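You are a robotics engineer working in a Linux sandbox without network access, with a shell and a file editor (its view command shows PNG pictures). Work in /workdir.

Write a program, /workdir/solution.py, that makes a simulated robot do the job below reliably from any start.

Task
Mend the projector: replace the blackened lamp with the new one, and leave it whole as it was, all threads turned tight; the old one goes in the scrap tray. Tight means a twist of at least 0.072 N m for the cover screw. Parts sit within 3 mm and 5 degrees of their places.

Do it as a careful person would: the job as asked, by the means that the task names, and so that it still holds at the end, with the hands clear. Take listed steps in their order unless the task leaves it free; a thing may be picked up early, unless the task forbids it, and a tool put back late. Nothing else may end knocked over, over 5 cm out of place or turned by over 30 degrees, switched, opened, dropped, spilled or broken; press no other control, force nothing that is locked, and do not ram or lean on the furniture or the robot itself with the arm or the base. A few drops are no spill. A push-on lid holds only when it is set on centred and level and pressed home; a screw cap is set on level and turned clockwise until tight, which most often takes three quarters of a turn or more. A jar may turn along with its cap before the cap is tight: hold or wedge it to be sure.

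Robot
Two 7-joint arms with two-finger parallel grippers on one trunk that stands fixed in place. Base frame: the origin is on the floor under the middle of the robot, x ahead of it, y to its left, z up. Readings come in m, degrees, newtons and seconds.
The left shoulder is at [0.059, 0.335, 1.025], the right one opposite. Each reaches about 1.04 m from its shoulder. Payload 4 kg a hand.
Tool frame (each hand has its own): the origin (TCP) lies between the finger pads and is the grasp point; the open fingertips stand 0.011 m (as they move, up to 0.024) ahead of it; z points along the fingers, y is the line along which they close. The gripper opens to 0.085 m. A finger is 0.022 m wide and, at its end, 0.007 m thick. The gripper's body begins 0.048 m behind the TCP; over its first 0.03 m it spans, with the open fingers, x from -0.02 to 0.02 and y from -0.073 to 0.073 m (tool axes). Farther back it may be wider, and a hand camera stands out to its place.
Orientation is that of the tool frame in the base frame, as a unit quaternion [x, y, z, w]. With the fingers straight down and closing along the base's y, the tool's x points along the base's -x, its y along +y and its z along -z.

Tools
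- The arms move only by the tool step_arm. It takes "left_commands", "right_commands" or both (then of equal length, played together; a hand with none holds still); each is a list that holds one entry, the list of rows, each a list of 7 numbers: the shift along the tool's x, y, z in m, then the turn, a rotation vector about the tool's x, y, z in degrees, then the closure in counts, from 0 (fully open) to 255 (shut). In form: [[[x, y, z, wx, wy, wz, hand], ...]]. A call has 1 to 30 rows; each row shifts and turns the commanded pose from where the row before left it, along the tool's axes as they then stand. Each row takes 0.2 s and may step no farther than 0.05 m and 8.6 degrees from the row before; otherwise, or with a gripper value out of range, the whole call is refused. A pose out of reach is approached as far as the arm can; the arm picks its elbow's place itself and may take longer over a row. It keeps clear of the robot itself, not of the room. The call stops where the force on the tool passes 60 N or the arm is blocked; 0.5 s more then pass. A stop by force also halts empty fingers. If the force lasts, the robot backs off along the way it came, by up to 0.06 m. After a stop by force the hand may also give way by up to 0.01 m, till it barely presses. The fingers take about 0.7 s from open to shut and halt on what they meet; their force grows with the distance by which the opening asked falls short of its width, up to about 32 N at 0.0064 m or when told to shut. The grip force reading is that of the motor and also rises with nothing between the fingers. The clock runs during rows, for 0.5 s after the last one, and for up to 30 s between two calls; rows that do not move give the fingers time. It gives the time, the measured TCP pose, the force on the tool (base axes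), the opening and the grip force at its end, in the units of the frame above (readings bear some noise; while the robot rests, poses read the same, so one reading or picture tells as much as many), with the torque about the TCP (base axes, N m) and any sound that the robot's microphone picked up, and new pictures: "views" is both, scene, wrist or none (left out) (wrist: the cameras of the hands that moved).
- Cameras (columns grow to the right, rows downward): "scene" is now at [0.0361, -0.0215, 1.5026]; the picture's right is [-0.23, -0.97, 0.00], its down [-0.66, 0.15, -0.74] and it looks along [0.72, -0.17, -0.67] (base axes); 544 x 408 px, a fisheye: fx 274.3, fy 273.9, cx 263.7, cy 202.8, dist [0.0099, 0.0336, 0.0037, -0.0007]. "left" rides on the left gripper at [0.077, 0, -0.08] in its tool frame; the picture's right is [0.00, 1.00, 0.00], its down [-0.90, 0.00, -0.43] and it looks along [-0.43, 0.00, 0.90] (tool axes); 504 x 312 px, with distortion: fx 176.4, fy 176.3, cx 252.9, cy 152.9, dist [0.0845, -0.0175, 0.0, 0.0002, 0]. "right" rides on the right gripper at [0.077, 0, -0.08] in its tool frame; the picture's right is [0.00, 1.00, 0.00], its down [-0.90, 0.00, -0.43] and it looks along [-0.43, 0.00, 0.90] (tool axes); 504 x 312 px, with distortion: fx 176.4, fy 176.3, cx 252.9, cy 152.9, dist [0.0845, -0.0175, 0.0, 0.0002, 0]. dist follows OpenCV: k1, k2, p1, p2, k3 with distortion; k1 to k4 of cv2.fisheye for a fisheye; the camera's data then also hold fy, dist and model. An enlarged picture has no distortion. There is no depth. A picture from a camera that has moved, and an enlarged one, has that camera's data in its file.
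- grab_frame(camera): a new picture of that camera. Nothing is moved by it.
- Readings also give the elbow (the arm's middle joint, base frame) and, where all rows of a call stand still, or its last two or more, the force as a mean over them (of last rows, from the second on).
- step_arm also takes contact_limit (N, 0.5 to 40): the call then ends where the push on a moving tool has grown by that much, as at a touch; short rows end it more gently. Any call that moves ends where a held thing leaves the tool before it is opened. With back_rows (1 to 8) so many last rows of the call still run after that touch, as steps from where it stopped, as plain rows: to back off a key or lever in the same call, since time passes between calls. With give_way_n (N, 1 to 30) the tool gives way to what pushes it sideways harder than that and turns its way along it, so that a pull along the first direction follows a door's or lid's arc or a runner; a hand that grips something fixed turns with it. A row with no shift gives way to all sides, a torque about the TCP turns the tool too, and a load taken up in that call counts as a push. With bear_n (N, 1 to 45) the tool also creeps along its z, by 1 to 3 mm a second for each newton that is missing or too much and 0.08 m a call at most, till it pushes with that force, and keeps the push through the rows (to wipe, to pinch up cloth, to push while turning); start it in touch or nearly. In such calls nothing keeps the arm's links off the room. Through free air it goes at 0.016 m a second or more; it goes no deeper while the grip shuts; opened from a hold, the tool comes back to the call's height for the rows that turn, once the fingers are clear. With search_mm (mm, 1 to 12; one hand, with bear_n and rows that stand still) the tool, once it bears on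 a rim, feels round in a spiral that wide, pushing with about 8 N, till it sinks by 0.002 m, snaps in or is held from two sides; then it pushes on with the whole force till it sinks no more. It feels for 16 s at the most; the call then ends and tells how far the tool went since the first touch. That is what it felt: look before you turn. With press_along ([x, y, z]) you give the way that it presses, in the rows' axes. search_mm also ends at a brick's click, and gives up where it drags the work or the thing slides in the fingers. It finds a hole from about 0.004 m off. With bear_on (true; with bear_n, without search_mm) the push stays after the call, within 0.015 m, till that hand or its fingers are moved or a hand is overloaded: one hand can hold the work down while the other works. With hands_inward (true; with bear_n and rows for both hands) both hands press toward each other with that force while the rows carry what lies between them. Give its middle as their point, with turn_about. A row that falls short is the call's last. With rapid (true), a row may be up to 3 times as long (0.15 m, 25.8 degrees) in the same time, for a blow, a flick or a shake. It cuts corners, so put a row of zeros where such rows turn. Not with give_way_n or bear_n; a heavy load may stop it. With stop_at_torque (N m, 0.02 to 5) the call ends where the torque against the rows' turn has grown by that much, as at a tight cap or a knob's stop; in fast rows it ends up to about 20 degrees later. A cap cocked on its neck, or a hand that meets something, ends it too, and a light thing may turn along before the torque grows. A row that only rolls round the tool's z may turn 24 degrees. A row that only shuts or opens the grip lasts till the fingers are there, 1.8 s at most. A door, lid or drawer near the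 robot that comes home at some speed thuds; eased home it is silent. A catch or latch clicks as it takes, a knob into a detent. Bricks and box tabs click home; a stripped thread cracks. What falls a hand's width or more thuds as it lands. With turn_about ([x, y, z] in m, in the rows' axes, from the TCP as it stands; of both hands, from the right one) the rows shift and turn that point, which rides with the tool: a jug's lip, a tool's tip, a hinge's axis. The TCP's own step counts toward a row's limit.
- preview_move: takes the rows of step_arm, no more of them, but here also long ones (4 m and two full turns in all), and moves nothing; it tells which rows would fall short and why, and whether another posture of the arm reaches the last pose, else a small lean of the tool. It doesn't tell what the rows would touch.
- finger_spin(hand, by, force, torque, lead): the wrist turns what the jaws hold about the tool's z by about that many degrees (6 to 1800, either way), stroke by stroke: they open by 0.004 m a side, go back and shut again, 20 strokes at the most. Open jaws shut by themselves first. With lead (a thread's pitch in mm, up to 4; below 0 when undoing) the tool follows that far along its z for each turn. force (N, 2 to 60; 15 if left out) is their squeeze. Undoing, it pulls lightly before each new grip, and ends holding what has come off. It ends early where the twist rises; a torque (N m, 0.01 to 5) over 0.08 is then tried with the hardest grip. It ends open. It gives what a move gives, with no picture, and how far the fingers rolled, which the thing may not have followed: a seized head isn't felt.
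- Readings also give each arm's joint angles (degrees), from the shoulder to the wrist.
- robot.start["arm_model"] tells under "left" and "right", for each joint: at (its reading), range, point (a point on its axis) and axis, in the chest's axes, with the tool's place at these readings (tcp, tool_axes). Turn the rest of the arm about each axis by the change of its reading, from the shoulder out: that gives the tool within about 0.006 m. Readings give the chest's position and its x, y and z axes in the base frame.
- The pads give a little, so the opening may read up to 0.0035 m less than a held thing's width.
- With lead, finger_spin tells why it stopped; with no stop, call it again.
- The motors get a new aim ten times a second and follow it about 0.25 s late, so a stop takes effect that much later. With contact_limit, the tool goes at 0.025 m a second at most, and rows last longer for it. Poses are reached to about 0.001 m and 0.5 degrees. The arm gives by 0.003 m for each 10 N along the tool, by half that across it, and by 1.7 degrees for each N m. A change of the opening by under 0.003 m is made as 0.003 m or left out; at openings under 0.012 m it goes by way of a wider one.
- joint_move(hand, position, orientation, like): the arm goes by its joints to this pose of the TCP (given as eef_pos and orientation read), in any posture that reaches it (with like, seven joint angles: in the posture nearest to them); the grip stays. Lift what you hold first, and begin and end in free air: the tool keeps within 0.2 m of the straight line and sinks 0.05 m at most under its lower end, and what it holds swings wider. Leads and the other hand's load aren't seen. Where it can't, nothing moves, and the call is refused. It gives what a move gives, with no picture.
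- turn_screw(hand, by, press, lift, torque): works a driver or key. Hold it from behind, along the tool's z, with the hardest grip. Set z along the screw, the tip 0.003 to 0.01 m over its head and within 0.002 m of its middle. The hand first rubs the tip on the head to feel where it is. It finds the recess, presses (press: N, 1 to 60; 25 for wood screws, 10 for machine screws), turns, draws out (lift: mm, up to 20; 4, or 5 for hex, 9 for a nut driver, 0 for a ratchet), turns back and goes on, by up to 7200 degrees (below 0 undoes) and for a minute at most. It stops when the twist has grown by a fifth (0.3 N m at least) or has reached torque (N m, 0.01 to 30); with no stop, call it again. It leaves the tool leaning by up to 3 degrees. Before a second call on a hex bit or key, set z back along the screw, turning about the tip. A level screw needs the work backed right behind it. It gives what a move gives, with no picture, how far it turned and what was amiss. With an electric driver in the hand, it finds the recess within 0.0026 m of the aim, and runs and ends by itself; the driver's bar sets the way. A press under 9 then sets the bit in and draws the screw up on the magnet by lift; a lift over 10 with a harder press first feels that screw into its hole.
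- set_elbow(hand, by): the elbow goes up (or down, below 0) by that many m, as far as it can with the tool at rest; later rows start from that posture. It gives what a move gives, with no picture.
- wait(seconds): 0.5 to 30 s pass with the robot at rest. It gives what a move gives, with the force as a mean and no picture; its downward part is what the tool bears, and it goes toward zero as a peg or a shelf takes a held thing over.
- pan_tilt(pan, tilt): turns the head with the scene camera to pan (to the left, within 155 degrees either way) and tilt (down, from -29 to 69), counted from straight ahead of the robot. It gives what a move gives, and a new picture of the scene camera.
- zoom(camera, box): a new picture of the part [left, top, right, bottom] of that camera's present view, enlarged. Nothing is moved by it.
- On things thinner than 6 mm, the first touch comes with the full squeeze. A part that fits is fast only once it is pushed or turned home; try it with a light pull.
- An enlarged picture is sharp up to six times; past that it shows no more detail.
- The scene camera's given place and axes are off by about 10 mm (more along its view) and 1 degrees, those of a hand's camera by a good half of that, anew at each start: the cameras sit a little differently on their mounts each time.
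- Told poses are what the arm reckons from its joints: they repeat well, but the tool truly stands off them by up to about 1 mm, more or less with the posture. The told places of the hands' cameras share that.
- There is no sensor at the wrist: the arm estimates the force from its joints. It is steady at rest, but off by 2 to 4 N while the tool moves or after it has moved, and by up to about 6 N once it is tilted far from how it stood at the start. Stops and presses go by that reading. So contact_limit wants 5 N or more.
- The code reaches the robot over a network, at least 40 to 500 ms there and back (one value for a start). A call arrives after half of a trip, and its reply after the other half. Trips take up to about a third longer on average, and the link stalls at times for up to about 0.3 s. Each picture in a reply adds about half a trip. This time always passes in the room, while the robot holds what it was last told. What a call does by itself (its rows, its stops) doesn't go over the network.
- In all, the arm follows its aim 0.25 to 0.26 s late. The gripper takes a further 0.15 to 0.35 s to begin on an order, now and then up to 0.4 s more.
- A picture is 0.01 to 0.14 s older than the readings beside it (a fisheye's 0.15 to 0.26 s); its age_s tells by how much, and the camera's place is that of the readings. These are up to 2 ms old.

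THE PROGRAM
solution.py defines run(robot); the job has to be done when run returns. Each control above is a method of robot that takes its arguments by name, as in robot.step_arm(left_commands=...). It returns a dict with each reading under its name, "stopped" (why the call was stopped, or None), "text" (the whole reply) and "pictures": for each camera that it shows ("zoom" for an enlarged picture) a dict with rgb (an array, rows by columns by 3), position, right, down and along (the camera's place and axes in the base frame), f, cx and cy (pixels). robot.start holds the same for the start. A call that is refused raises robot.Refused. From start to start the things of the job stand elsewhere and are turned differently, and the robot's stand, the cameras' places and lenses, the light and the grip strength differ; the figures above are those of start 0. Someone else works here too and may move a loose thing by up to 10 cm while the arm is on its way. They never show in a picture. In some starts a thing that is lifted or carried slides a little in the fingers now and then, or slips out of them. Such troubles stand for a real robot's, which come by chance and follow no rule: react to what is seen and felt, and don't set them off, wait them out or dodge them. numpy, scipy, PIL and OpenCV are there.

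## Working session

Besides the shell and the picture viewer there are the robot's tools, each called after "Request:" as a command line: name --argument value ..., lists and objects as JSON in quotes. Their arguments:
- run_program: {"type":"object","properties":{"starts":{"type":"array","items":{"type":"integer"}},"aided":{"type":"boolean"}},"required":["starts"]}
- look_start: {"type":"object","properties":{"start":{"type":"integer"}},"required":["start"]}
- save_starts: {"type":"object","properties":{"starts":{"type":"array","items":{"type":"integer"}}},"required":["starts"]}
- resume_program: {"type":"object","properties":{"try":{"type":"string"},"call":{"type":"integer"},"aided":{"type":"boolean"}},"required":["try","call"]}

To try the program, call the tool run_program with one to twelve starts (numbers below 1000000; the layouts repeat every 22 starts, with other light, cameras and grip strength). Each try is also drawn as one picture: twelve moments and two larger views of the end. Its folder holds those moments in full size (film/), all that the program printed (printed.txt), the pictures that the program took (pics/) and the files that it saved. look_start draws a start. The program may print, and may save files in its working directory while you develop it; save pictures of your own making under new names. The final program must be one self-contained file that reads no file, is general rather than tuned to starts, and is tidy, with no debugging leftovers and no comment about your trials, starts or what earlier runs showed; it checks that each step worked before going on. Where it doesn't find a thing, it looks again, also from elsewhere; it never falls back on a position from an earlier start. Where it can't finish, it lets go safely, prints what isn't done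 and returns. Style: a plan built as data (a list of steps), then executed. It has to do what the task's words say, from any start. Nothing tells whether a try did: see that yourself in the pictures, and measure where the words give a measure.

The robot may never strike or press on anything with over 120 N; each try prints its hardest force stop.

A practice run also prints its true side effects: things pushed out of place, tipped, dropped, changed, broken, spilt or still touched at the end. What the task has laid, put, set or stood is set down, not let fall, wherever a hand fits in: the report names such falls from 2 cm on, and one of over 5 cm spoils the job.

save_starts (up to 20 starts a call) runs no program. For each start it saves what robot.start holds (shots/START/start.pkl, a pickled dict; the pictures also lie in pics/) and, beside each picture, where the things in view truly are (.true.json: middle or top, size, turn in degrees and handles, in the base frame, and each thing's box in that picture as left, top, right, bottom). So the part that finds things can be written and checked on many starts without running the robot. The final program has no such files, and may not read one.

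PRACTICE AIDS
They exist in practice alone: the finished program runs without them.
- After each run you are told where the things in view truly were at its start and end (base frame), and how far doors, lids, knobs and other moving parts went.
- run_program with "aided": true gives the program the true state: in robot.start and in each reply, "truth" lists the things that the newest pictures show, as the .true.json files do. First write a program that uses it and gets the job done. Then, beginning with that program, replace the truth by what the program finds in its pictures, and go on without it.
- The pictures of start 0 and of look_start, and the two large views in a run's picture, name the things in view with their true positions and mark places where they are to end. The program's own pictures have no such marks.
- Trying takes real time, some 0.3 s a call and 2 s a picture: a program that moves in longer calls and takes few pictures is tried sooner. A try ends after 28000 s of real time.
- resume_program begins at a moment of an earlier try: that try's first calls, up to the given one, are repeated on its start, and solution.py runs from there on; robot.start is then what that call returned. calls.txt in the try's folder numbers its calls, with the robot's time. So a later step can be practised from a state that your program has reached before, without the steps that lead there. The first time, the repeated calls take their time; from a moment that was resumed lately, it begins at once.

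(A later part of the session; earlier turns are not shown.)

View /workdir/pics/m.png

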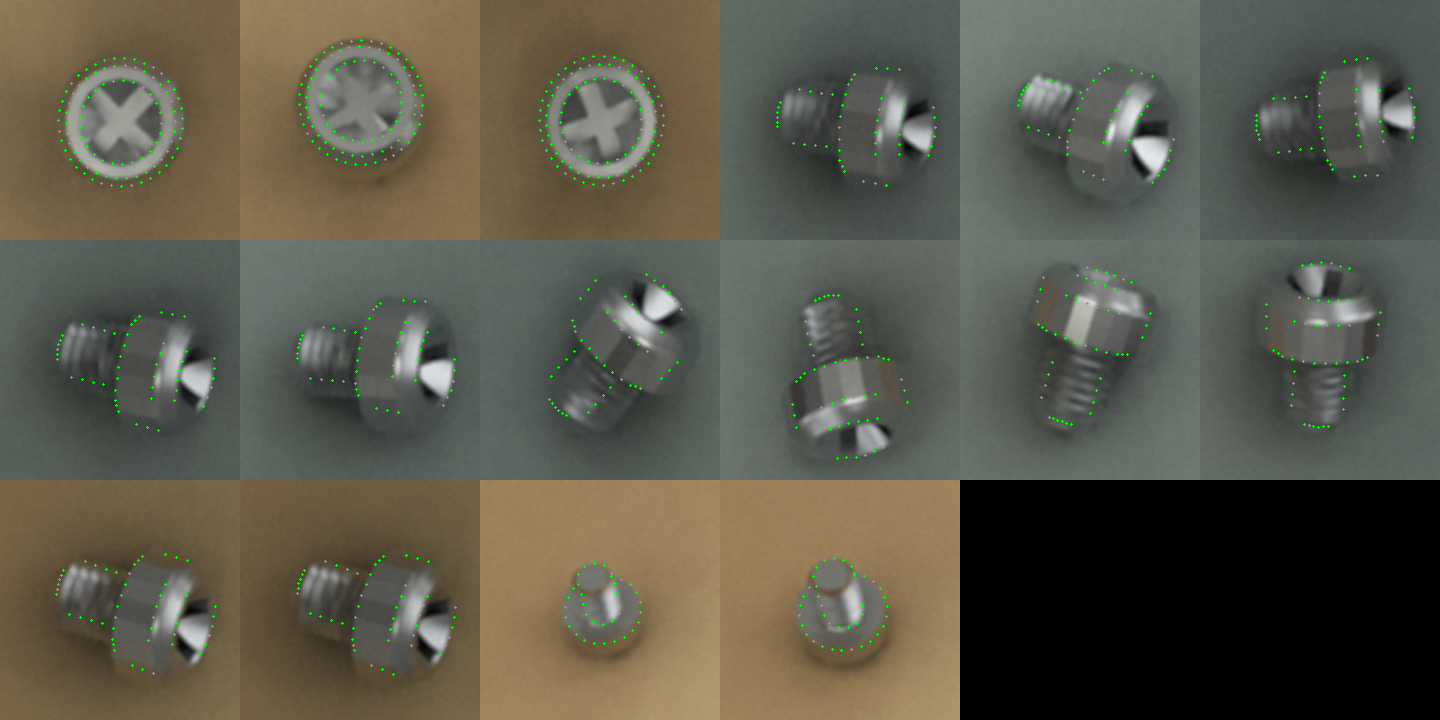

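```bash
cd /workdir; wc -l src/*; cat src/00_head.py src/10_parts.py
```

```text
   115 src/00_head.py
   257 src/10_parts.py
   244 src/20_vision.py
   368 src/30_arm.py
   472 src/40_bench.py
   499 src/50_job.py
    61 src/60_plan.py
  2016 total
"""Replace the projector's blackened lamp with the new one.

The head camera finds the parts and the hand cameras measure them, both by matching known outlines.  The stubby
screwdriver breaks the cover screws loose and gives them their last, tight turn; the fingers spin them out and in.
While the cover is off, the screws stand in the two hollow pegs on the board.

Lengths are in metres and angles in degrees.  A pose is a 4 x 4 matrix, in the base frame unless said otherwise.
"""
from collections import namedtuple
from functools import lru_cache
from itertools import product, takewhile

import cv2
import numpy as np
from scipy.linalg import block_diag
from scipy.ndimage import map_coordinates
from scipy.spatial import ConvexHull
from scipy.spatial.transform import Rotation


class Trouble(Exception):
    """A step did not work."""


# ---------------------------------------------------------------------------------------------------- geometry

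X, Y, Z = np.eye(3)
MM = 0.001


def frame(position=(0, 0, 0), axes=np.eye(3)):
    pose = np.eye(4)
    pose[:3, :3], pose[:3, 3] = axes, position
    return pose


def turn(vector):
    """The pose that turns by a rotation vector."""
    return frame(axes=Rotation.from_rotvec(vector, degrees=True).as_matrix())


def turn_of(pose):
    return Rotation.from_matrix(pose[:3, :3]).as_rotvec(degrees=True)


def turned_about(pose, point, vector):
    return frame(point) @ turn(vector) @ frame(-np.asarray(point)) @ pose


def shifted(pose, by):
    return frame(by) @ pose


def at_least(pose, height):
    return shifted(pose, max(height - pose[2, 3], 0) * Z)


def inverse(pose):
    return np.linalg.inv(pose)


def apply(pose, points):
    return np.asarray(points) @ pose[:3, :3].T + pose[:3, 3]


def unit(vector):
    return vector / (np.linalg.norm(vector, axis=-1, keepdims=True) + 1e-12)


def distance(a, b):
    return float(np.linalg.norm(np.subtract(a, b)))


def level_distance(a, b):
    return np.linalg.norm(np.subtract(a, b)[..., :2], axis=-1)


def angle_between(a, b):
    return np.degrees(np.arccos(np.clip(np.sum(unit(a) * unit(b), axis=-1), -1, 1)))


def swing_between(a, b):
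    """The least rotation vector that takes direction a to direction b."""
    return unit(np.cross(a, b)) * angle_between(a, b)


def bearing(vector):
    return np.degrees(np.arctan2(vector[1], vector[0]))


def wrapped(angle, period=360):
    return (angle + period / 2) % period - period / 2


def pointing(heading, tilt=0, roll=0):
    """A hand that points down, leans by tilt towards heading and is rolled; unrolled, its camera trails."""
    return frame(axes=Rotation.from_euler("ZYZ", [heading, 180 - tilt, roll], degrees=True).as_matrix())


def gap_between(a, b):
    """How far apart two boxes are at least; each is given by its eight corners."""
    sides_a, sides_b = unit(a[[1, 2, 4]] - a[0]), unit(b[[1, 2, 4]] - b[0])
    axes = np.vstack([sides_a, sides_b, unit(np.cross(sides_a[:, None], sides_b).reshape(9, 3))])
    a, b = a @ axes.T, b @ axes.T
    return np.maximum(a.min(axis=0) - b.max(axis=0), b.min(axis=0) - a.max(axis=0)).max()


def freedom(shifts, turns, axes=np.eye(3)):
    """How far a pose may be off: in millimetres along each axis, and in degrees about it."""
    return block_diag(axes * shifts * MM, axes * np.radians(turns))


def is_near(pose, other, within, degrees):
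    error = inverse(pose) @ other
    return np.linalg.norm(error[:3, 3]) < within and np.linalg.norm(turn_of(error)) < degrees


# ---------------------------------------------------------------------------------------------------- the parts

# A tint is a mix of red, green and blue that is higher on a shape than round it.
DARK, LIGHT = (-.33, -.33, -.33), (.33, .33, .33)
RED, AMBER, BLUE, STEEL = (.8, -1, 0), (.4, 0, -.9), (-1, -.4, 1.2), (1.3, 0, -1)
ANY, HIDES = None, ()  # any edge will do; the shape only hides others
FOREIGN = "foreign"  # any hue that differs from the surface round about


class Shape:
    """A convex body or patch, or a single edge with the tint on its right.  Its points are given in millimetres."""

    def __init__(self, points, tint):
        self.points, self.tint = MM * np.array(points, float), tint
        self.box = np.array(list(product(*zip(self.points.min(axis=0), self.points.max(axis=0)))))
        self.solid = np.linalg.matrix_rank(self.points - self.points[0], 1e-6) == 3
        if self.solid:
            self.faces = np.unique(ConvexHull(self.points).equations.round(7), axis=0) + [0, 0, 0, 0.1 * MM]

    def hides(self, eye, points):
        if not self.solid:
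            return np.zeros(len(points), bool)
        start, end = self.faces @ np.append(eye, 1), points @ self.faces[:, :3].T + self.faces[:, 3]
        crossing = start / (start - end + 1e-15)
        enters = np.where(start > 0, np.where(end < 0, crossing, 1), 0).max(axis=1)
        return enters < np.where((start <= 0) & (end > 0), crossing, 1).min(axis=1)


def in_sight(eye, points, in_the_way):
    """Which of the points can be seen past the (shapes, pose) pairs."""
    seen = np.ones(len(points), bool)
    for shapes, pose in in_the_way:
        back = inverse(pose)
        local_eye, local_points = apply(back, eye), apply(back, points)
        for shape in shapes:
            seen &= ~shape.hides(local_eye, local_points)
    return seen


def lathe(profile, tint, at=(0, 0), squareness=2, span=360):
    """A body round the z axis, from (height, radius) pairs; or so many degrees of it, on its -x side."""
    angles = np.radians(180 + span * np.linspace(-0.5, 0.5, 33))
    ring = np.stack([np.cos(angles), np.sin(angles)], axis=1)
    ring = ring / np.linalg.norm(ring, squareness, axis=1, keepdims=True)
    return Shape([(*(at + radius * way), height) for height, radius in profile for way in ring], tint)


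def block(xs, ys, zs, tint=HIDES):
    return Shape(list(product(xs, ys, zs)), tint)


def mirrored(tint, *edges):
    """The edges, and their images on the other side of y = 0."""
    return [Shape(ends, tint) for a, b in edges for ends in ([a, b], np.multiply([b, a], [1, -1, 1]))]


def middle_of(shapes):
    corners = np.vstack([shape.box for shape in shapes])
    return (corners.min(axis=0) + corners.max(axis=0)) / 2


def radius_of(shapes):
    return np.linalg.norm(np.vstack([shape.points for shape in shapes]) - middle_of(shapes), axis=1).max()


# The open fingers as their own camera sees them, in the tool frame.
FINGER_RIMS = mirrored(
    DARK, [(9.56, -49.3, 9.38), (9.56, -43.7, 9.38)], [(6, -42.5, 11), (-5, -42.5, 11)],
    [(-10.91, -42.5, 3), (-10.91, -42.5, -24)], [(-10.91, -43.5, -26.25), (-10.91, -46, -26.25)],
    [(7, -55.77, -22), (7, -55.77, -11)], [(7, -68.44, -33.77), (7, -62.34, -31.56)])
FINGER_SEAMS = mirrored(
    DARK, [(10.91, -43.95, -23), (10.91, -43.95, 4)], [(10.91, -48.9, -26.36), (10.91, -45.1, -26.36)],
    [(10.91, -49.05, -8), (10.91, -49.05, -24)])

# The projector and all that sits in it share one frame: on the deck, under the middle of the lamp; the lens is to -x.
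DECK_HEIGHT, COVER_TOP, HEAD_HEIGHT, THREAD_LENGTH = 0.0672, 0.0763, 0.0035, 0.0028
POSTS = [(36.5, 15), (-36.5, -15)]
GATE = block((-73, -66), (-52, 52), (-5, 73))
PROJECTOR = [
    block((-136, 58), (-58, 58), (-57, -5), BLUE), block((-132, -73), (-30, 30), (-5, 59), BLUE), GATE,
    block((-179, -132), (-19, 19), (15, 53), DARK), lathe([(0, 15.1), (12.9, 15.1)], HIDES),
    *[lathe([(0, 4.5), (72, 4.5)], HIDES, at) for at in POSTS]]
DECK = [
    block((-45.4, 45.4), (-23, 23), [0], STEEL), lathe([(12.9, 15.1)], ANY), lathe([(12.9, 8.4)], DARK),
    *[lathe([(72, 4.5)], ANY, at) for at in POSTS], *[shape for shape in PROJECTOR if shape.tint is HIDES]]
COVER = [
    block((-49.9, 49.9), (-27, 27), (-4.7, 76.3), ANY),
    *[block((x - 1.48, x + 1.48), (-16.9, 16.9), [76.3], DARK) for x in 7.755 * np.arange(-2.5, 3)],
    *[block((-33.6, 33.6), [y], (z - 1.6, z + 1.6), DARK) for y in (-27, 27) for z in 42.2 + 8 * np.arange(-2, 3)]]
SHIELD = [lathe([(0, 19.5), (17.5, 19.5)], DARK), lathe([(17.5, 19.5), (44.6, 19.5)], ANY),
          lathe([(44.6, 19.5), (65.7, 19.5), (66, 18.3)], DARK)]
LAMP_ENDS = [lathe([(0, 6.2), (0.6, 7.75), (16.1, 7.75)], AMBER),
             lathe([(48.9, 12.35), (52.7, 12.35), (55.5, 9.2), (57, 3)], ANY)]
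BULB = [(16.1, 9.7), (19.1, 12.35), (48.9, 12.35)]
QUADRANTS = list(product((-1, 1), (-1, 1)))
TRAY = [Shape([(sx * x, sy * y, z) for x, y in ((70, 45), (65, 50)) for sx, sy in QUADRANTS for z in (0, 25)], RED)]
LEAFLET = [block((-150, 150), (-210, 210), (-5, 0), LIGHT)]

# The two hollow pegs for the screws, from between their tops, and the rest of the board that they stand on.
PEG_SPOTS = [(-22.6, 0), (22.6, 0)]
PEGS = [lathe([(-12, 8.15), (0, 8.15)], ANY, at) for at in PEG_SPOTS]
PEG_TOPS = [lathe([(0, 8.15)], ANY, at) for at in PEG_SPOTS]
PEG_HOLES = [lathe([(0, 2.9)], DARK, at) for at in PEG_SPOTS]
BOARD_CORNER = [Shape([(63, 45, -12), end], ANY) for end in ((-45, 45, -12), (63, -30, -12))]
BOARD = [block((-207, 63), (-215, 45), [-12], ANY),
         *[lathe([(-12, 13.8), (0, 13.8)], ANY, (x, 0)) for x in (-159.5, -90)],
         *[lathe([(0, 8.9)], DARK, (x, 0)) for x in (-159.5, -90)]]

# The screwdriver, from its tip along z.
DRIVER = [
    lathe([(0, 1), (1.5, 2.2), (3.4, 2.9), (15.4, 2.9)], DARK), lathe([(15.4, 2.8), (42.5, 2.8)], HIDES),
    lathe([(42.5, 7), (43.8, 12.3), (45.5, 13.7), (54, 12.6)], RED, squareness=2.4),
    lathe([(54, 12.6), (63.3, 16.7), (77.9, 17.4), (88.9, 16.3)], DARK, squareness=2.4),
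    lathe([(88.9, 16.3), (90, 14.6), (92.9, 8.8), (95.4, 1)], RED, squareness=2.4)]

# A cover screw, from under its head: the whole of it, the head's bevelled top and the four lands between its slots.
SCREW = [lathe([(0, 4.5), (2.85, 4.5), (3.5, 3.7)], ANY), lathe([(-7, 1.5), (-6.5, 2), (0, 2)], ANY)]
HEAD_TOP = [lathe([(3.5, 3.7)], ANY), lathe([(2.85, 4.5), (3.5, 3.7)], ANY)]
LAND = [(.65, .65), (2.75, .65), (2.4, 1.5), (2, 2), (1.5, 2.4), (.65, 2.75)]
CROSS = [Shape([(sx * x, sy * y, 3.5) for x, y in LAND], ANY) for sx, sy in QUADRANTS]
MOUTH = [lathe([(0, 2.85)], ANY)]  # of a hole for it
# Its flanks mirror what it rests on: all that shows of a fallen one is what faces up.
SCREW_TOP = [lathe([(3.2, 4.2)], FOREIGN), lathe([(3.5, 3.7)], ANY), lathe([(3.5, 2.75)], ANY)]
SCREW_UNDERSIDE = [lathe([(0, 4.5)], FOREIGN), lathe([(-7, 1.5), (-6.5, 2), (0, 2)], ANY)]
SCREW_SIDE = mirrored(
    FOREIGN, [(-2, 0, -5.8), (-1.4, 1, -5.9)], [(-0.7, 1.85, -5.3), (-0.7, 1.75, -1.9)], [(2.2, 2, 4.2), (3.3, 0, 4.2)],
    [(-3.9, 2.4, 0), (-3, 3.4, 0.2)], [(-2.6, 3.8, 1.1), (-2.6, 3.9, 3.6)]) + mirrored(
    LIGHT, [(-4.5, 0, 0), (-3.9, 2.25, 0)], [(-4.5, 0, 2.7), (-3.9, 2.25, 2.7)], [(-3.1, 2, 4.1), (-3.7, 0, 4.1)])

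# How a thing can rest: its pose over the table, and the turns about the vertical that make it look different.
Stance = namedtuple("Stance", "pose turns")
ALL_ROUND, HALF_ROUND, EVERY_WAY = range(0, 360, 15), range(-90, 90, 10), range(0, 360, 30)

# How it is gripped: its width, the fingers' opening beforehand and the least gap that they need, the height on its
# axis where the pads go and the fingertips' least distance from what it rests on; for when it is not upright, the
# directions of the hand's camera from its axis and the hand's leans, best first; and the last stretch of the way
# down, on which the fingers are meant to touch.
Hold = namedtuple("Hold", "width opening least_gap height floor_gap headings leans touch", defaults=[0])
UPRIGHT_LEANS = (0, 5, -5, 10, -10, 15, -15, 20, -20, 25, -25)
PINCH_LEANS = (20, 25, 30, 15, 35, 40)
LYING_LEANS = (45, 40, 50, 35, 30, 25, 20, 10, 0)
BY_BULB = Hold(0.0247, 0.0407, 0.003, 0.036, 0.003, (180, 0), LYING_LEANS)
BY_BASE = Hold(0.0155, 0.0235, -0.008, 0.006, 0.003, (0,), (50, 45))
BY_SLEEVE = Hold(0.039, 0.055, 0.003, 0.056, 0.003, (180, 0), LYING_LEANS)
BY_SIDES = Hold(0.054, 0.07, 0.003, 0.054, 0.003, (), ())
BY_HANDLE = Hold(0.035, 0.051, 0.003, 0.0735, 0.007, (180,), (25, 20, 30, 15, 10, 5))
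BY_HANDLE_ANYHOW = BY_HANDLE._replace(headings=(180, 0), leans=(0, 10, 20, 30, 40))
BY_HEAD = Hold(0.009, 0.0135, 0.002, 0.0015, 0, (180, 0), (0, 15, 30, 45), 0.007)
FROM_ABOVE = 0.155, (0, 15, 30)


def resting(height, turns, pitch=0):
    return Stance(frame(height * Z) @ turn(pitch * Y), turns)


def yaw_of(pose):
    return bearing(pose[:3, 1]) - 90


def is_upright(pose):
    return pose[2, 2] > 0.95


class Part:
    def __init__(self, name, shapes, stances, *holds):
        self.name, self.shapes, self.stances, self.holds = name, shapes, stances, holds
        self.middle, self.radius = middle_of(shapes), radius_of(shapes)
        self.pose = None  # while it is not known, or the part is in a hand
        self.origin = None  # where it was last picked up
        self.lost_at = None  # where the hand was when it last let go
        self.give = 4 if self.radius > 0.1 else 1.5  # millimetres that a match may raise or lower it
        self.outlook = self.radius + 0.22, (30, 45, 15)  # from how far it is best looked at, and at what slants

    @property
    def centre(self):
        return apply(self.pose, self.middle)

    def places(self, spots, stance, yaws):
        """Its poses when it rests in that stance with its middle over one of the spots."""
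        centred = shifted(stance.pose, -apply(stance.pose, self.middle) * [1, 1, 0])
        return [frame(spot) @ turn(yaw * Z) @ centred for spot in spots for yaw in yaws]

    def poses_at(self, spot):
        """The ways in which it can look when it rests on a spot of the table."""
        return [pose for stance in self.stances for pose in self.places([spot], stance, stance.turns)]

    def is_round(self, pose):
        return abs(pose[2, 2]) > 0.95 and len(self.stances[0].turns) == 1

    def slack(self, pose):
        """How far a match may shift and turn it while it rests."""
        return freedom((10, 10, self.give), (0, 0, 0 if self.is_round(pose) else 5))

    def boxes(self, pose):
        return [apply(pose, shape.box) for shape in self.shapes if shape.solid]

    def share_in_sight(self, pose, eye, in_the_way):
        return in_sight(eye, np.vstack(self.boxes(pose)), in_the_way).mean()

    def grasps(self, pose, hold):
        """The poses of a hand that holds the part where it rests, each with a cost."""
        if is_upright(pose):
            headings, leans = yaw_of(pose) + np.array(ALL_ROUND if self.is_round(pose) else (0, 180)), UPRIGHT_LEANS
        else:
            headings, leans = bearing(pose[:3, 2]) + np.array(hold.headings), hold.leans
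        floor = min(apply(pose, shape.points)[:, 2].min() for shape in self.shapes) + hold.floor_gap
        for (rank, lean), heading in product(enumerate(leans), headings):
            hand = pointing(heading, lean, 180)
            along = hand[:3, 2]
            tips = apply(pose, hold.height * Z) + PAD_DEPTH * along
            tips += along * max(floor + FINGER_HALF * abs(hand[2, 0]) - tips[2], 0) / along[2]
            yield 0.4 * rank, shifted(hand, tips - fingertips_ahead(hold.width) * along)


class Socket:
    """A hole in a thing; the head of a loose screw in it stands so much over its mouth."""

    def __init__(self, thing, mouth, rise):
        self.thing, self.rise, self.offset = thing, rise, frame(mouth)
        self.places = [frame(mouth + rise * Z) @ turn(yaw * Z) for yaw in ALL_ROUND]

    @property
    def mouth(self):
        return self.thing.pose @ self.offset


class Screw(Part):
    ON_ITS_HEAD, ON_ITS_SIDE = resting(0.0035, [0], 180), resting(0.0042, ALL_ROUND, 68)
    LEANING_IN_A_HOLE, TOPPLING = resting(0.0027, ALL_ROUND, 37), resting(0.012, ALL_ROUND, 115)

    def __init__(self, hole, peg):
        super().__init__("cover screw", SCREW, [self.ON_ITS_HEAD, self.ON_ITS_SIDE], BY_HEAD)
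        self.give, self.outlook = 0, FROM_ABOVE
        self.hole, self.peg = hole, peg
        self.socket = hole  # which of the two it is in, if any
        self.slots = None  # their bearing in the projector's frame, when last seen
        self.driven = 0  # how far the driver has turned it since the fingers last did
        self.seated = None  # how far its head is felt over the cover when it is screwed in

    def grasps(self, pose, hold):
        """The head goes between the lowest corners of the fingers, which touch what it rests on."""
        head, rise = apply(pose, hold.height * Z), self.socket.rise if self.socket else 0
        floor = apply(pose, self.shapes[0].points)[:, 2].min() - rise
        if self.is_round(pose):
            headings, rolls = ALL_ROUND, [0]
        else:
            headings, rolls = bearing(pose[:3, 2]) + np.array(hold.headings), (0, 6, -6, 12, -12)
        leans = PINCH_LEANS if is_upright(pose) else hold.leans
        for (rank, lean), heading, roll in product(enumerate(leans), headings, rolls):
            hand = turn(roll * pose[:3, 2]) @ pointing(heading, lean, 180)
            height = head[2] - floor - 0.012 * abs(hand[2, 1])
            inward = min(height / max(2 * hand[2, 0], 0.01), 0.0025)
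            depth = (inward * hand[2, 0] - height) / hand[2, 2]
            pinched = apply(hand, [inward - FINGER_HALF, 0, fingertips_ahead(hold.width) - depth])
            yield 0.4 * rank + 0.1 * abs(roll), shifted(hand, head - pinched)
```

```bash
cd /workdir; cat src/20_vision.py
```

```text
# ---------------------------------------------------------------------------------------------------- vision

Match = namedtuple("Match", "pose score")
FAINT_EDGE = 0.012  # a slope of brightness, per pixel, that grain alone can give
UNSEEN = -9999 - 9999j  # the pixel of a point that another thing hides


def foreign(rgb, reach):
    """For each pixel, from 0 to 1: how much its hue differs from the usual one within so many pixels."""
    hue = np.log(0.05 + cv2.GaussianBlur(rgb, (0, 0), 1))
    hue -= hue.mean(axis=2, keepdims=True)
    usual = cv2.medianBlur(np.uint8(np.clip(128.5 + 200 * hue, 0, 255)), 2 * reach + 1)
    return np.tanh(np.linalg.norm(hue - (np.float32(usual) - 128) / 200, axis=2) / 0.1)


class View:
    """An undistorted picture, with the poses of its camera and of the hand or head that took it."""

    def __init__(self, picture, hand, mount):
        self.hand, self.camera = hand, hand @ mount
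        self.eye, self.axes = self.camera[:3, 3], self.camera[:3, :3]
        self.f, self.centre = picture["f"], complex(picture["cx"], picture["cy"])
        self.rgb = picture["rgb"].astype(np.float32) / max(picture["rgb"].mean(), 1)
        self.slopes, self.in_the_way = {}, []
        self.heeded = np.ones(self.rgb.shape[:2], np.float32)

    def project(self, points):
        """Pixels as complex numbers: column + 1j * row."""
        local = (np.asarray(points) - self.eye) @ self.axes
        return self.f * (local[..., 0] + 1j * local[..., 1]) / np.maximum(local[..., 2], MM) + self.centre

    def ray(self, pixel):
        offset = (pixel - self.centre) / self.f
        return unit(self.axes @ [offset.real, offset.imag, 1])

    def shows(self, pixels, margin=0):
        rows, columns = self.rgb.shape[:2]
        return ((pixels.real >= margin) & (pixels.real <= columns - 1 - margin)
                & (pixels.imag >= margin) & (pixels.imag <= rows - 1 - margin))

    def scale(self, point):
        """Pixels per metre at that point."""
        return self.f / max((point - self.eye) @ self.axes[:, 2], MM)

    def overlook(self, point, radius):
        """Take no notice of the edges within radius of the point."""
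        pixel = self.project(point)
        if self.shows(pixel):
            cv2.circle(self.heeded, (round(pixel.real), round(pixel.imag)), round(radius * self.scale(point)), 0, -1)

    def slope(self, tint, blur):
        """The way and steepness in which a tint falls off; for tint None, any change, with its angle doubled."""
        if (tint, blur) not in self.slopes:
            image = foreign(self.rgb, 75) if tint is FOREIGN else self.rgb @ np.float32(tint) if tint else self.rgb
            image = cv2.GaussianBlur(image, (0, 0), blur)
            fall = -(cv2.Sobel(image, -1, 1, 0) + 1j * cv2.Sobel(image, -1, 0, 1)) / 8
            if tint is None:
                square = (fall ** 2).mean(axis=2)
                fall = square / np.sqrt(np.abs(square) + 1e-12)
            self.slopes[tint, blur] = (fall * self.heeded).astype(np.complex64)
        return self.slopes[tint, blur]

    def edges(self, tint, blur):
        """The slope, with all clear edges made equally steep."""
        if (tint, -blur) not in self.slopes:
            fall = self.slope(tint, blur)
            self.slopes[tint, -blur] = fall / np.hypot(np.abs(fall), np.float32(FAINT_EDGE / blur))
        return self.slopes[tint, -blur]


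def told_axes(picture):
    return Rotation.from_matrix(np.stack([picture["right"], picture["down"], picture["along"]], axis=1)).as_matrix()


def best(matches):
    return max(matches, key=lambda match: match.score, default=Match(None, -1))


def ranked(matches):
    return sorted(matches, key=lambda match: -match.score)


def pick_up_pixels(image, pixels):
    return map_coordinates(image, [pixels.imag, pixels.real], order=1)


def outline(view, shapes, pose, spacing):
    """For each tint: points along the outline of its shapes, with their pixels and outward normals."""
    tints, points, normals = [], [], []
    for shape in shapes:
        if shape.tint is HIDES:
            continue
        corners = view.project(apply(pose, shape.points))
        hull = cv2.convexHull(np.float32([corners.real, corners.imag]).T.copy(), returnPoints=False)[:, 0]
        loop = np.array([0, 1]) if len(corners) == 2 else np.append(hull, hull[0])
        run = np.append(0, np.cumsum(np.abs(np.diff(corners[loop]))))
        area = abs(np.sum(corners[loop[:-1]].conj() * corners[loop[1:]]).imag) / 2
        if len(corners) > 2 and not shape.solid and area < 1.7 * run[-1]:
            continue  # a patch too thin to be made out
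        count = int(np.clip(run[-1] / spacing, 3, 80))
        at = np.interp((np.arange(count) + 0.5) * run[-1] / count, run, np.arange(len(loop)))
        side = np.minimum(at.astype(int), len(loop) - 2)
        a, b, share = loop[side], loop[side + 1], (at - side)[:, None]
        tints += [shape.tint] * count
        points.append(apply(pose, shape.points[a] * (1 - share) + shape.points[b] * share))
        normals.append(-1j * np.exp(1j * np.angle(corners[b] - corners[a])))
    if not tints:
        return []
    points, normals = np.vstack(points), np.concatenate(normals)
    facing = in_sight(view.eye, points, [(shapes, pose)])
    pixels = np.where(in_sight(view.eye, points, view.in_the_way), view.project(points), UNSEEN)
    groups = {tint: facing & [tint == other for other in tints] for tint in dict.fromkeys(tints)}
    return [(tint, points[group], pixels[group], normals[group]) for tint, group in groups.items() if group.any()]


def agreement(slope, normals, tint):
    return (slope * np.conj(normals if tint else normals ** 2)).real


def score(view, shapes, pose):
    """How well the picture's edges run along the outline: 0 by chance, 1 at best, and less if little of it shows."""
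    votes, shown, total = 0, 0, 0
    for tint, _, pixels, normals in outline(view, shapes, pose, 3):
        seen = view.shows(pixels, 2)
        votes += agreement(pick_up_pixels(view.edges(tint, 1.2), pixels[seen]), normals[seen], tint).sum()
        shown, total = shown + seen.sum(), total + len(pixels)
    return float(votes / max(shown, 0.4 * total, 25))


def slide(view, shapes, pose, reach, blur, normal=Z):
    """The best match that is found by shifting the pose up to reach, in a plane with that normal."""
    middle = apply(pose, middle_of(shapes))
    span = int(reach * view.scale(middle)) + 2
    rows, columns = view.rgb.shape[:2]
    votes, count = np.zeros((2 * span + 1, 2 * span + 1), np.float32), 0
    for tint, _, pixels, normals in outline(view, shapes, pose, 2.5 * blur):
        edges = view.edges(tint, blur)
        count += len(pixels)
        for pixel, weight in zip(np.round(pixels), np.conj(normals if tint else normals ** 2).astype(np.complex64)):
            top, left = int(pixel.imag) - span, int(pixel.real) - span
            r0, r1 = max(top, 0), min(top + 2 * span + 1, rows)
            c0, c1 = max(left, 0), min(left + 2 * span + 1, columns)
            if r0 < r1 and c0 < c1:
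                votes[r0 - top:r1 - top, c0 - left:c1 - left] += (edges[r0:r1, c0:c1] * weight).real
    row, column = np.unravel_index(votes.argmax(), votes.shape)
    ray = view.ray(view.project(middle) + complex(column - span, row - span))
    moved = view.eye + ray * ((middle - view.eye) @ normal) / (ray @ normal)
    return Match(shifted(pose, moved - middle), float(votes.max()) / max(count, 15))


def fit(views, shapes, pose, slack, reaches=(6, 4, 3, 2, 1.5), pivot=None):
    """Draw the outline onto the nearest edges, looking for them less far in each round."""
    moved = np.zeros(6)
    for reach in reaches:
        about = apply(pose, middle_of(shapes)) if pivot is None else pivot
        steps = np.arange(-reach - 0.5, reach + 0.6, 0.5)
        levers, gaps = [np.zeros((0, 6))], [np.zeros(0)]
        for view in views:
            for tint, points, pixels, normals in outline(view, shapes, pose, 4):
                line = pixels[:, None] + steps * normals[:, None]
                steep = agreement(pick_up_pixels(view.slope(tint, 1.2), line), normals[:, None], tint)
                peak = steep[:, 1:-1].argmax(axis=1) + 1
                before, best, after = (steep[np.arange(len(peak)), peak + k] for k in (-1, 0, 1))
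                gap = steps[peak] + 0.25 * (before - after) / np.minimum(before - 2 * best + after, -1e-9)
                good = (best > FAINT_EDGE) & (best >= np.maximum(before, after)) & view.shows(pixels, reach + 2)
                offset = (pixels - view.centre) / view.f
                push = np.stack([normals.real, normals.imag, -(offset * np.conj(normals)).real], axis=1) @ view.axes.T
                push *= (view.f / np.maximum((points - view.eye) @ view.axes[:, 2], MM))[:, None]
                levers.append(np.hstack([push, np.cross(points - about, push)])[good] @ slack)
                gaps.append(gap[good])
        levers, gaps, step = np.vstack(levers), np.concatenate(gaps), np.zeros(6)
        for _ in range(5):
            weights = 1 / (1 + (3 * (gaps - levers @ step) / reach) ** 2)
            step = np.linalg.solve((levers.T * weights) @ levers + np.eye(6), (levers.T * weights) @ gaps - moved)
        moved += step
        shift, spin = np.split(slack @ step, 2)
        pose = shifted(turned_about(pose, about, np.degrees(spin)), shift)
    return Match(pose, float(np.mean([score(view, shapes, pose) for view in views])))


def locate(view, shapes, guesses, reach, slack):
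    """The best match within reach of one of the guesses, the likeliest first; slack gives a pose's freedom."""
    blur = float(np.clip(round(1.5 * MM * view.scale(guesses[0][:3, 3])), 1, 3))
    rough = ranked(slide(view, shapes, guess, reach, blur) for guess in guesses)
    return best(fit([view], shapes, pose, slack(pose)) for pose in [guesses[0]] + [match.pose for match in rough[:3]])


def spots_round(centre, radius, spacing):
    ticks = spacing * np.arange(-int(radius / spacing), int(radius / spacing) + 1)
    return centre + np.dstack([*np.meshgrid(ticks, ticks), np.zeros((len(ticks),) * 2)])


def sightings(views, part, shapes, centre, radius):
    """Rough matches for a part that rests within radius of a spot, best first.  The last view is the widest."""
    size, found = radius_of(shapes), []
    spacing = max(0.5 * size, 0.07)
    for spot in spots_round(centre, radius + spacing / 2, spacing).reshape(-1, 3):
        poses = part.poses_at(spot)
        middle = apply(poses[0], part.middle)
        margins = [(size + spacing / 2) * view.scale(middle) for view in views[:-1]] + [0]
        view = next((v for v, margin in zip(views, margins) if v.shows(v.project(middle), margin)), None)
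        if not view or distance(spot, centre) > radius + spacing / 2:
            continue
        if part.share_in_sight(poses[0], view.eye, view.in_the_way) > 0.3:
            blur = float(np.clip(round(0.06 * size * view.scale(middle)), 1, 3))
            hidden, view.in_the_way = view.in_the_way, []
            matches = ranked(slide(view, shapes, pose, 0.6 * spacing, blur) for pose in poses)
            found += [(match, view) for match in matches[:2]]
            view.in_the_way = hidden
    found.sort(key=lambda pair: -pair[0].score)
    fitted = [fit([view], shapes, match.pose, part.slack(match.pose), (8, 6, 4, 3, 2)) for match, view in found[:16]]
    distinct = []
    for match in ranked(fitted):
        if all(distance(match.pose[:3, 3], other.pose[:3, 3]) > 0.03 for other in distinct):
            distinct.append(match)
    return distinct


def specks(view, size):
    """The pixels where something so many pixels wide stands out from its surroundings, each with how much it does."""
    image = np.uint8(np.clip(50 * np.log(0.02 + view.rgb) + 160, 0, 255))
    odd = np.tanh(cv2.absdiff(cv2.medianBlur(image, 3), cv2.medianBlur(image, 4 * size + 1)).max(axis=2) / 10)
    merit = cv2.GaussianBlur(odd, (0, 0), size / 4) - 1.5 * cv2.GaussianBlur(odd, (0, 0), size)
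    peaks = (merit == cv2.dilate(merit, np.ones((2 * size, 2 * size)))) & (merit > 0.1)
    pixels = np.argwhere(peaks) @ [1j, 1]
    return list(zip(merit[peaks] * view.shows(pixels, size), pixels))


def bare_room(view, spots, sample):
    """For a grid of spots: how many cells it is to the rim of the plain surface that most of the sample lies on."""
    pixels, image = view.project(spots), np.log(0.02 + cv2.GaussianBlur(view.rgb, (0, 0), 1))
    colours = np.dstack([pick_up_pixels(image[..., channel], pixels) for channel in range(3)])
    edges = pick_up_pixels(np.abs(view.slope(None, 1)), pixels)

    def alike(some, colour, tolerance=0.12):
        return (np.ptp(some - colour, axis=-1) < tolerance) & (abs(some[..., 1] - colour[1]) < 0.35)

    sample = sample & alike(colours, max(colours[sample][::10], key=lambda one: alike(colours[sample], one).sum()))
    usual = np.median(colours[sample], axis=0)
    grain = np.percentile(np.ptp(colours[sample] - usual, axis=-1), 30)
    bare = view.shows(pixels, 3) & alike(colours, usual, 0.015 + 4.3 * grain)
    bare &= edges < 0.02 + 3 * np.median(edges[sample])
    patches = cv2.connectedComponents(cv2.erode(np.uint8(bare), np.ones((3, 3))), connectivity=4)[1]
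    return 1 + cv2.distanceTransform(np.uint8((patches > 0) & np.isin(patches, patches[sample])), cv2.DIST_L2, 5)
```

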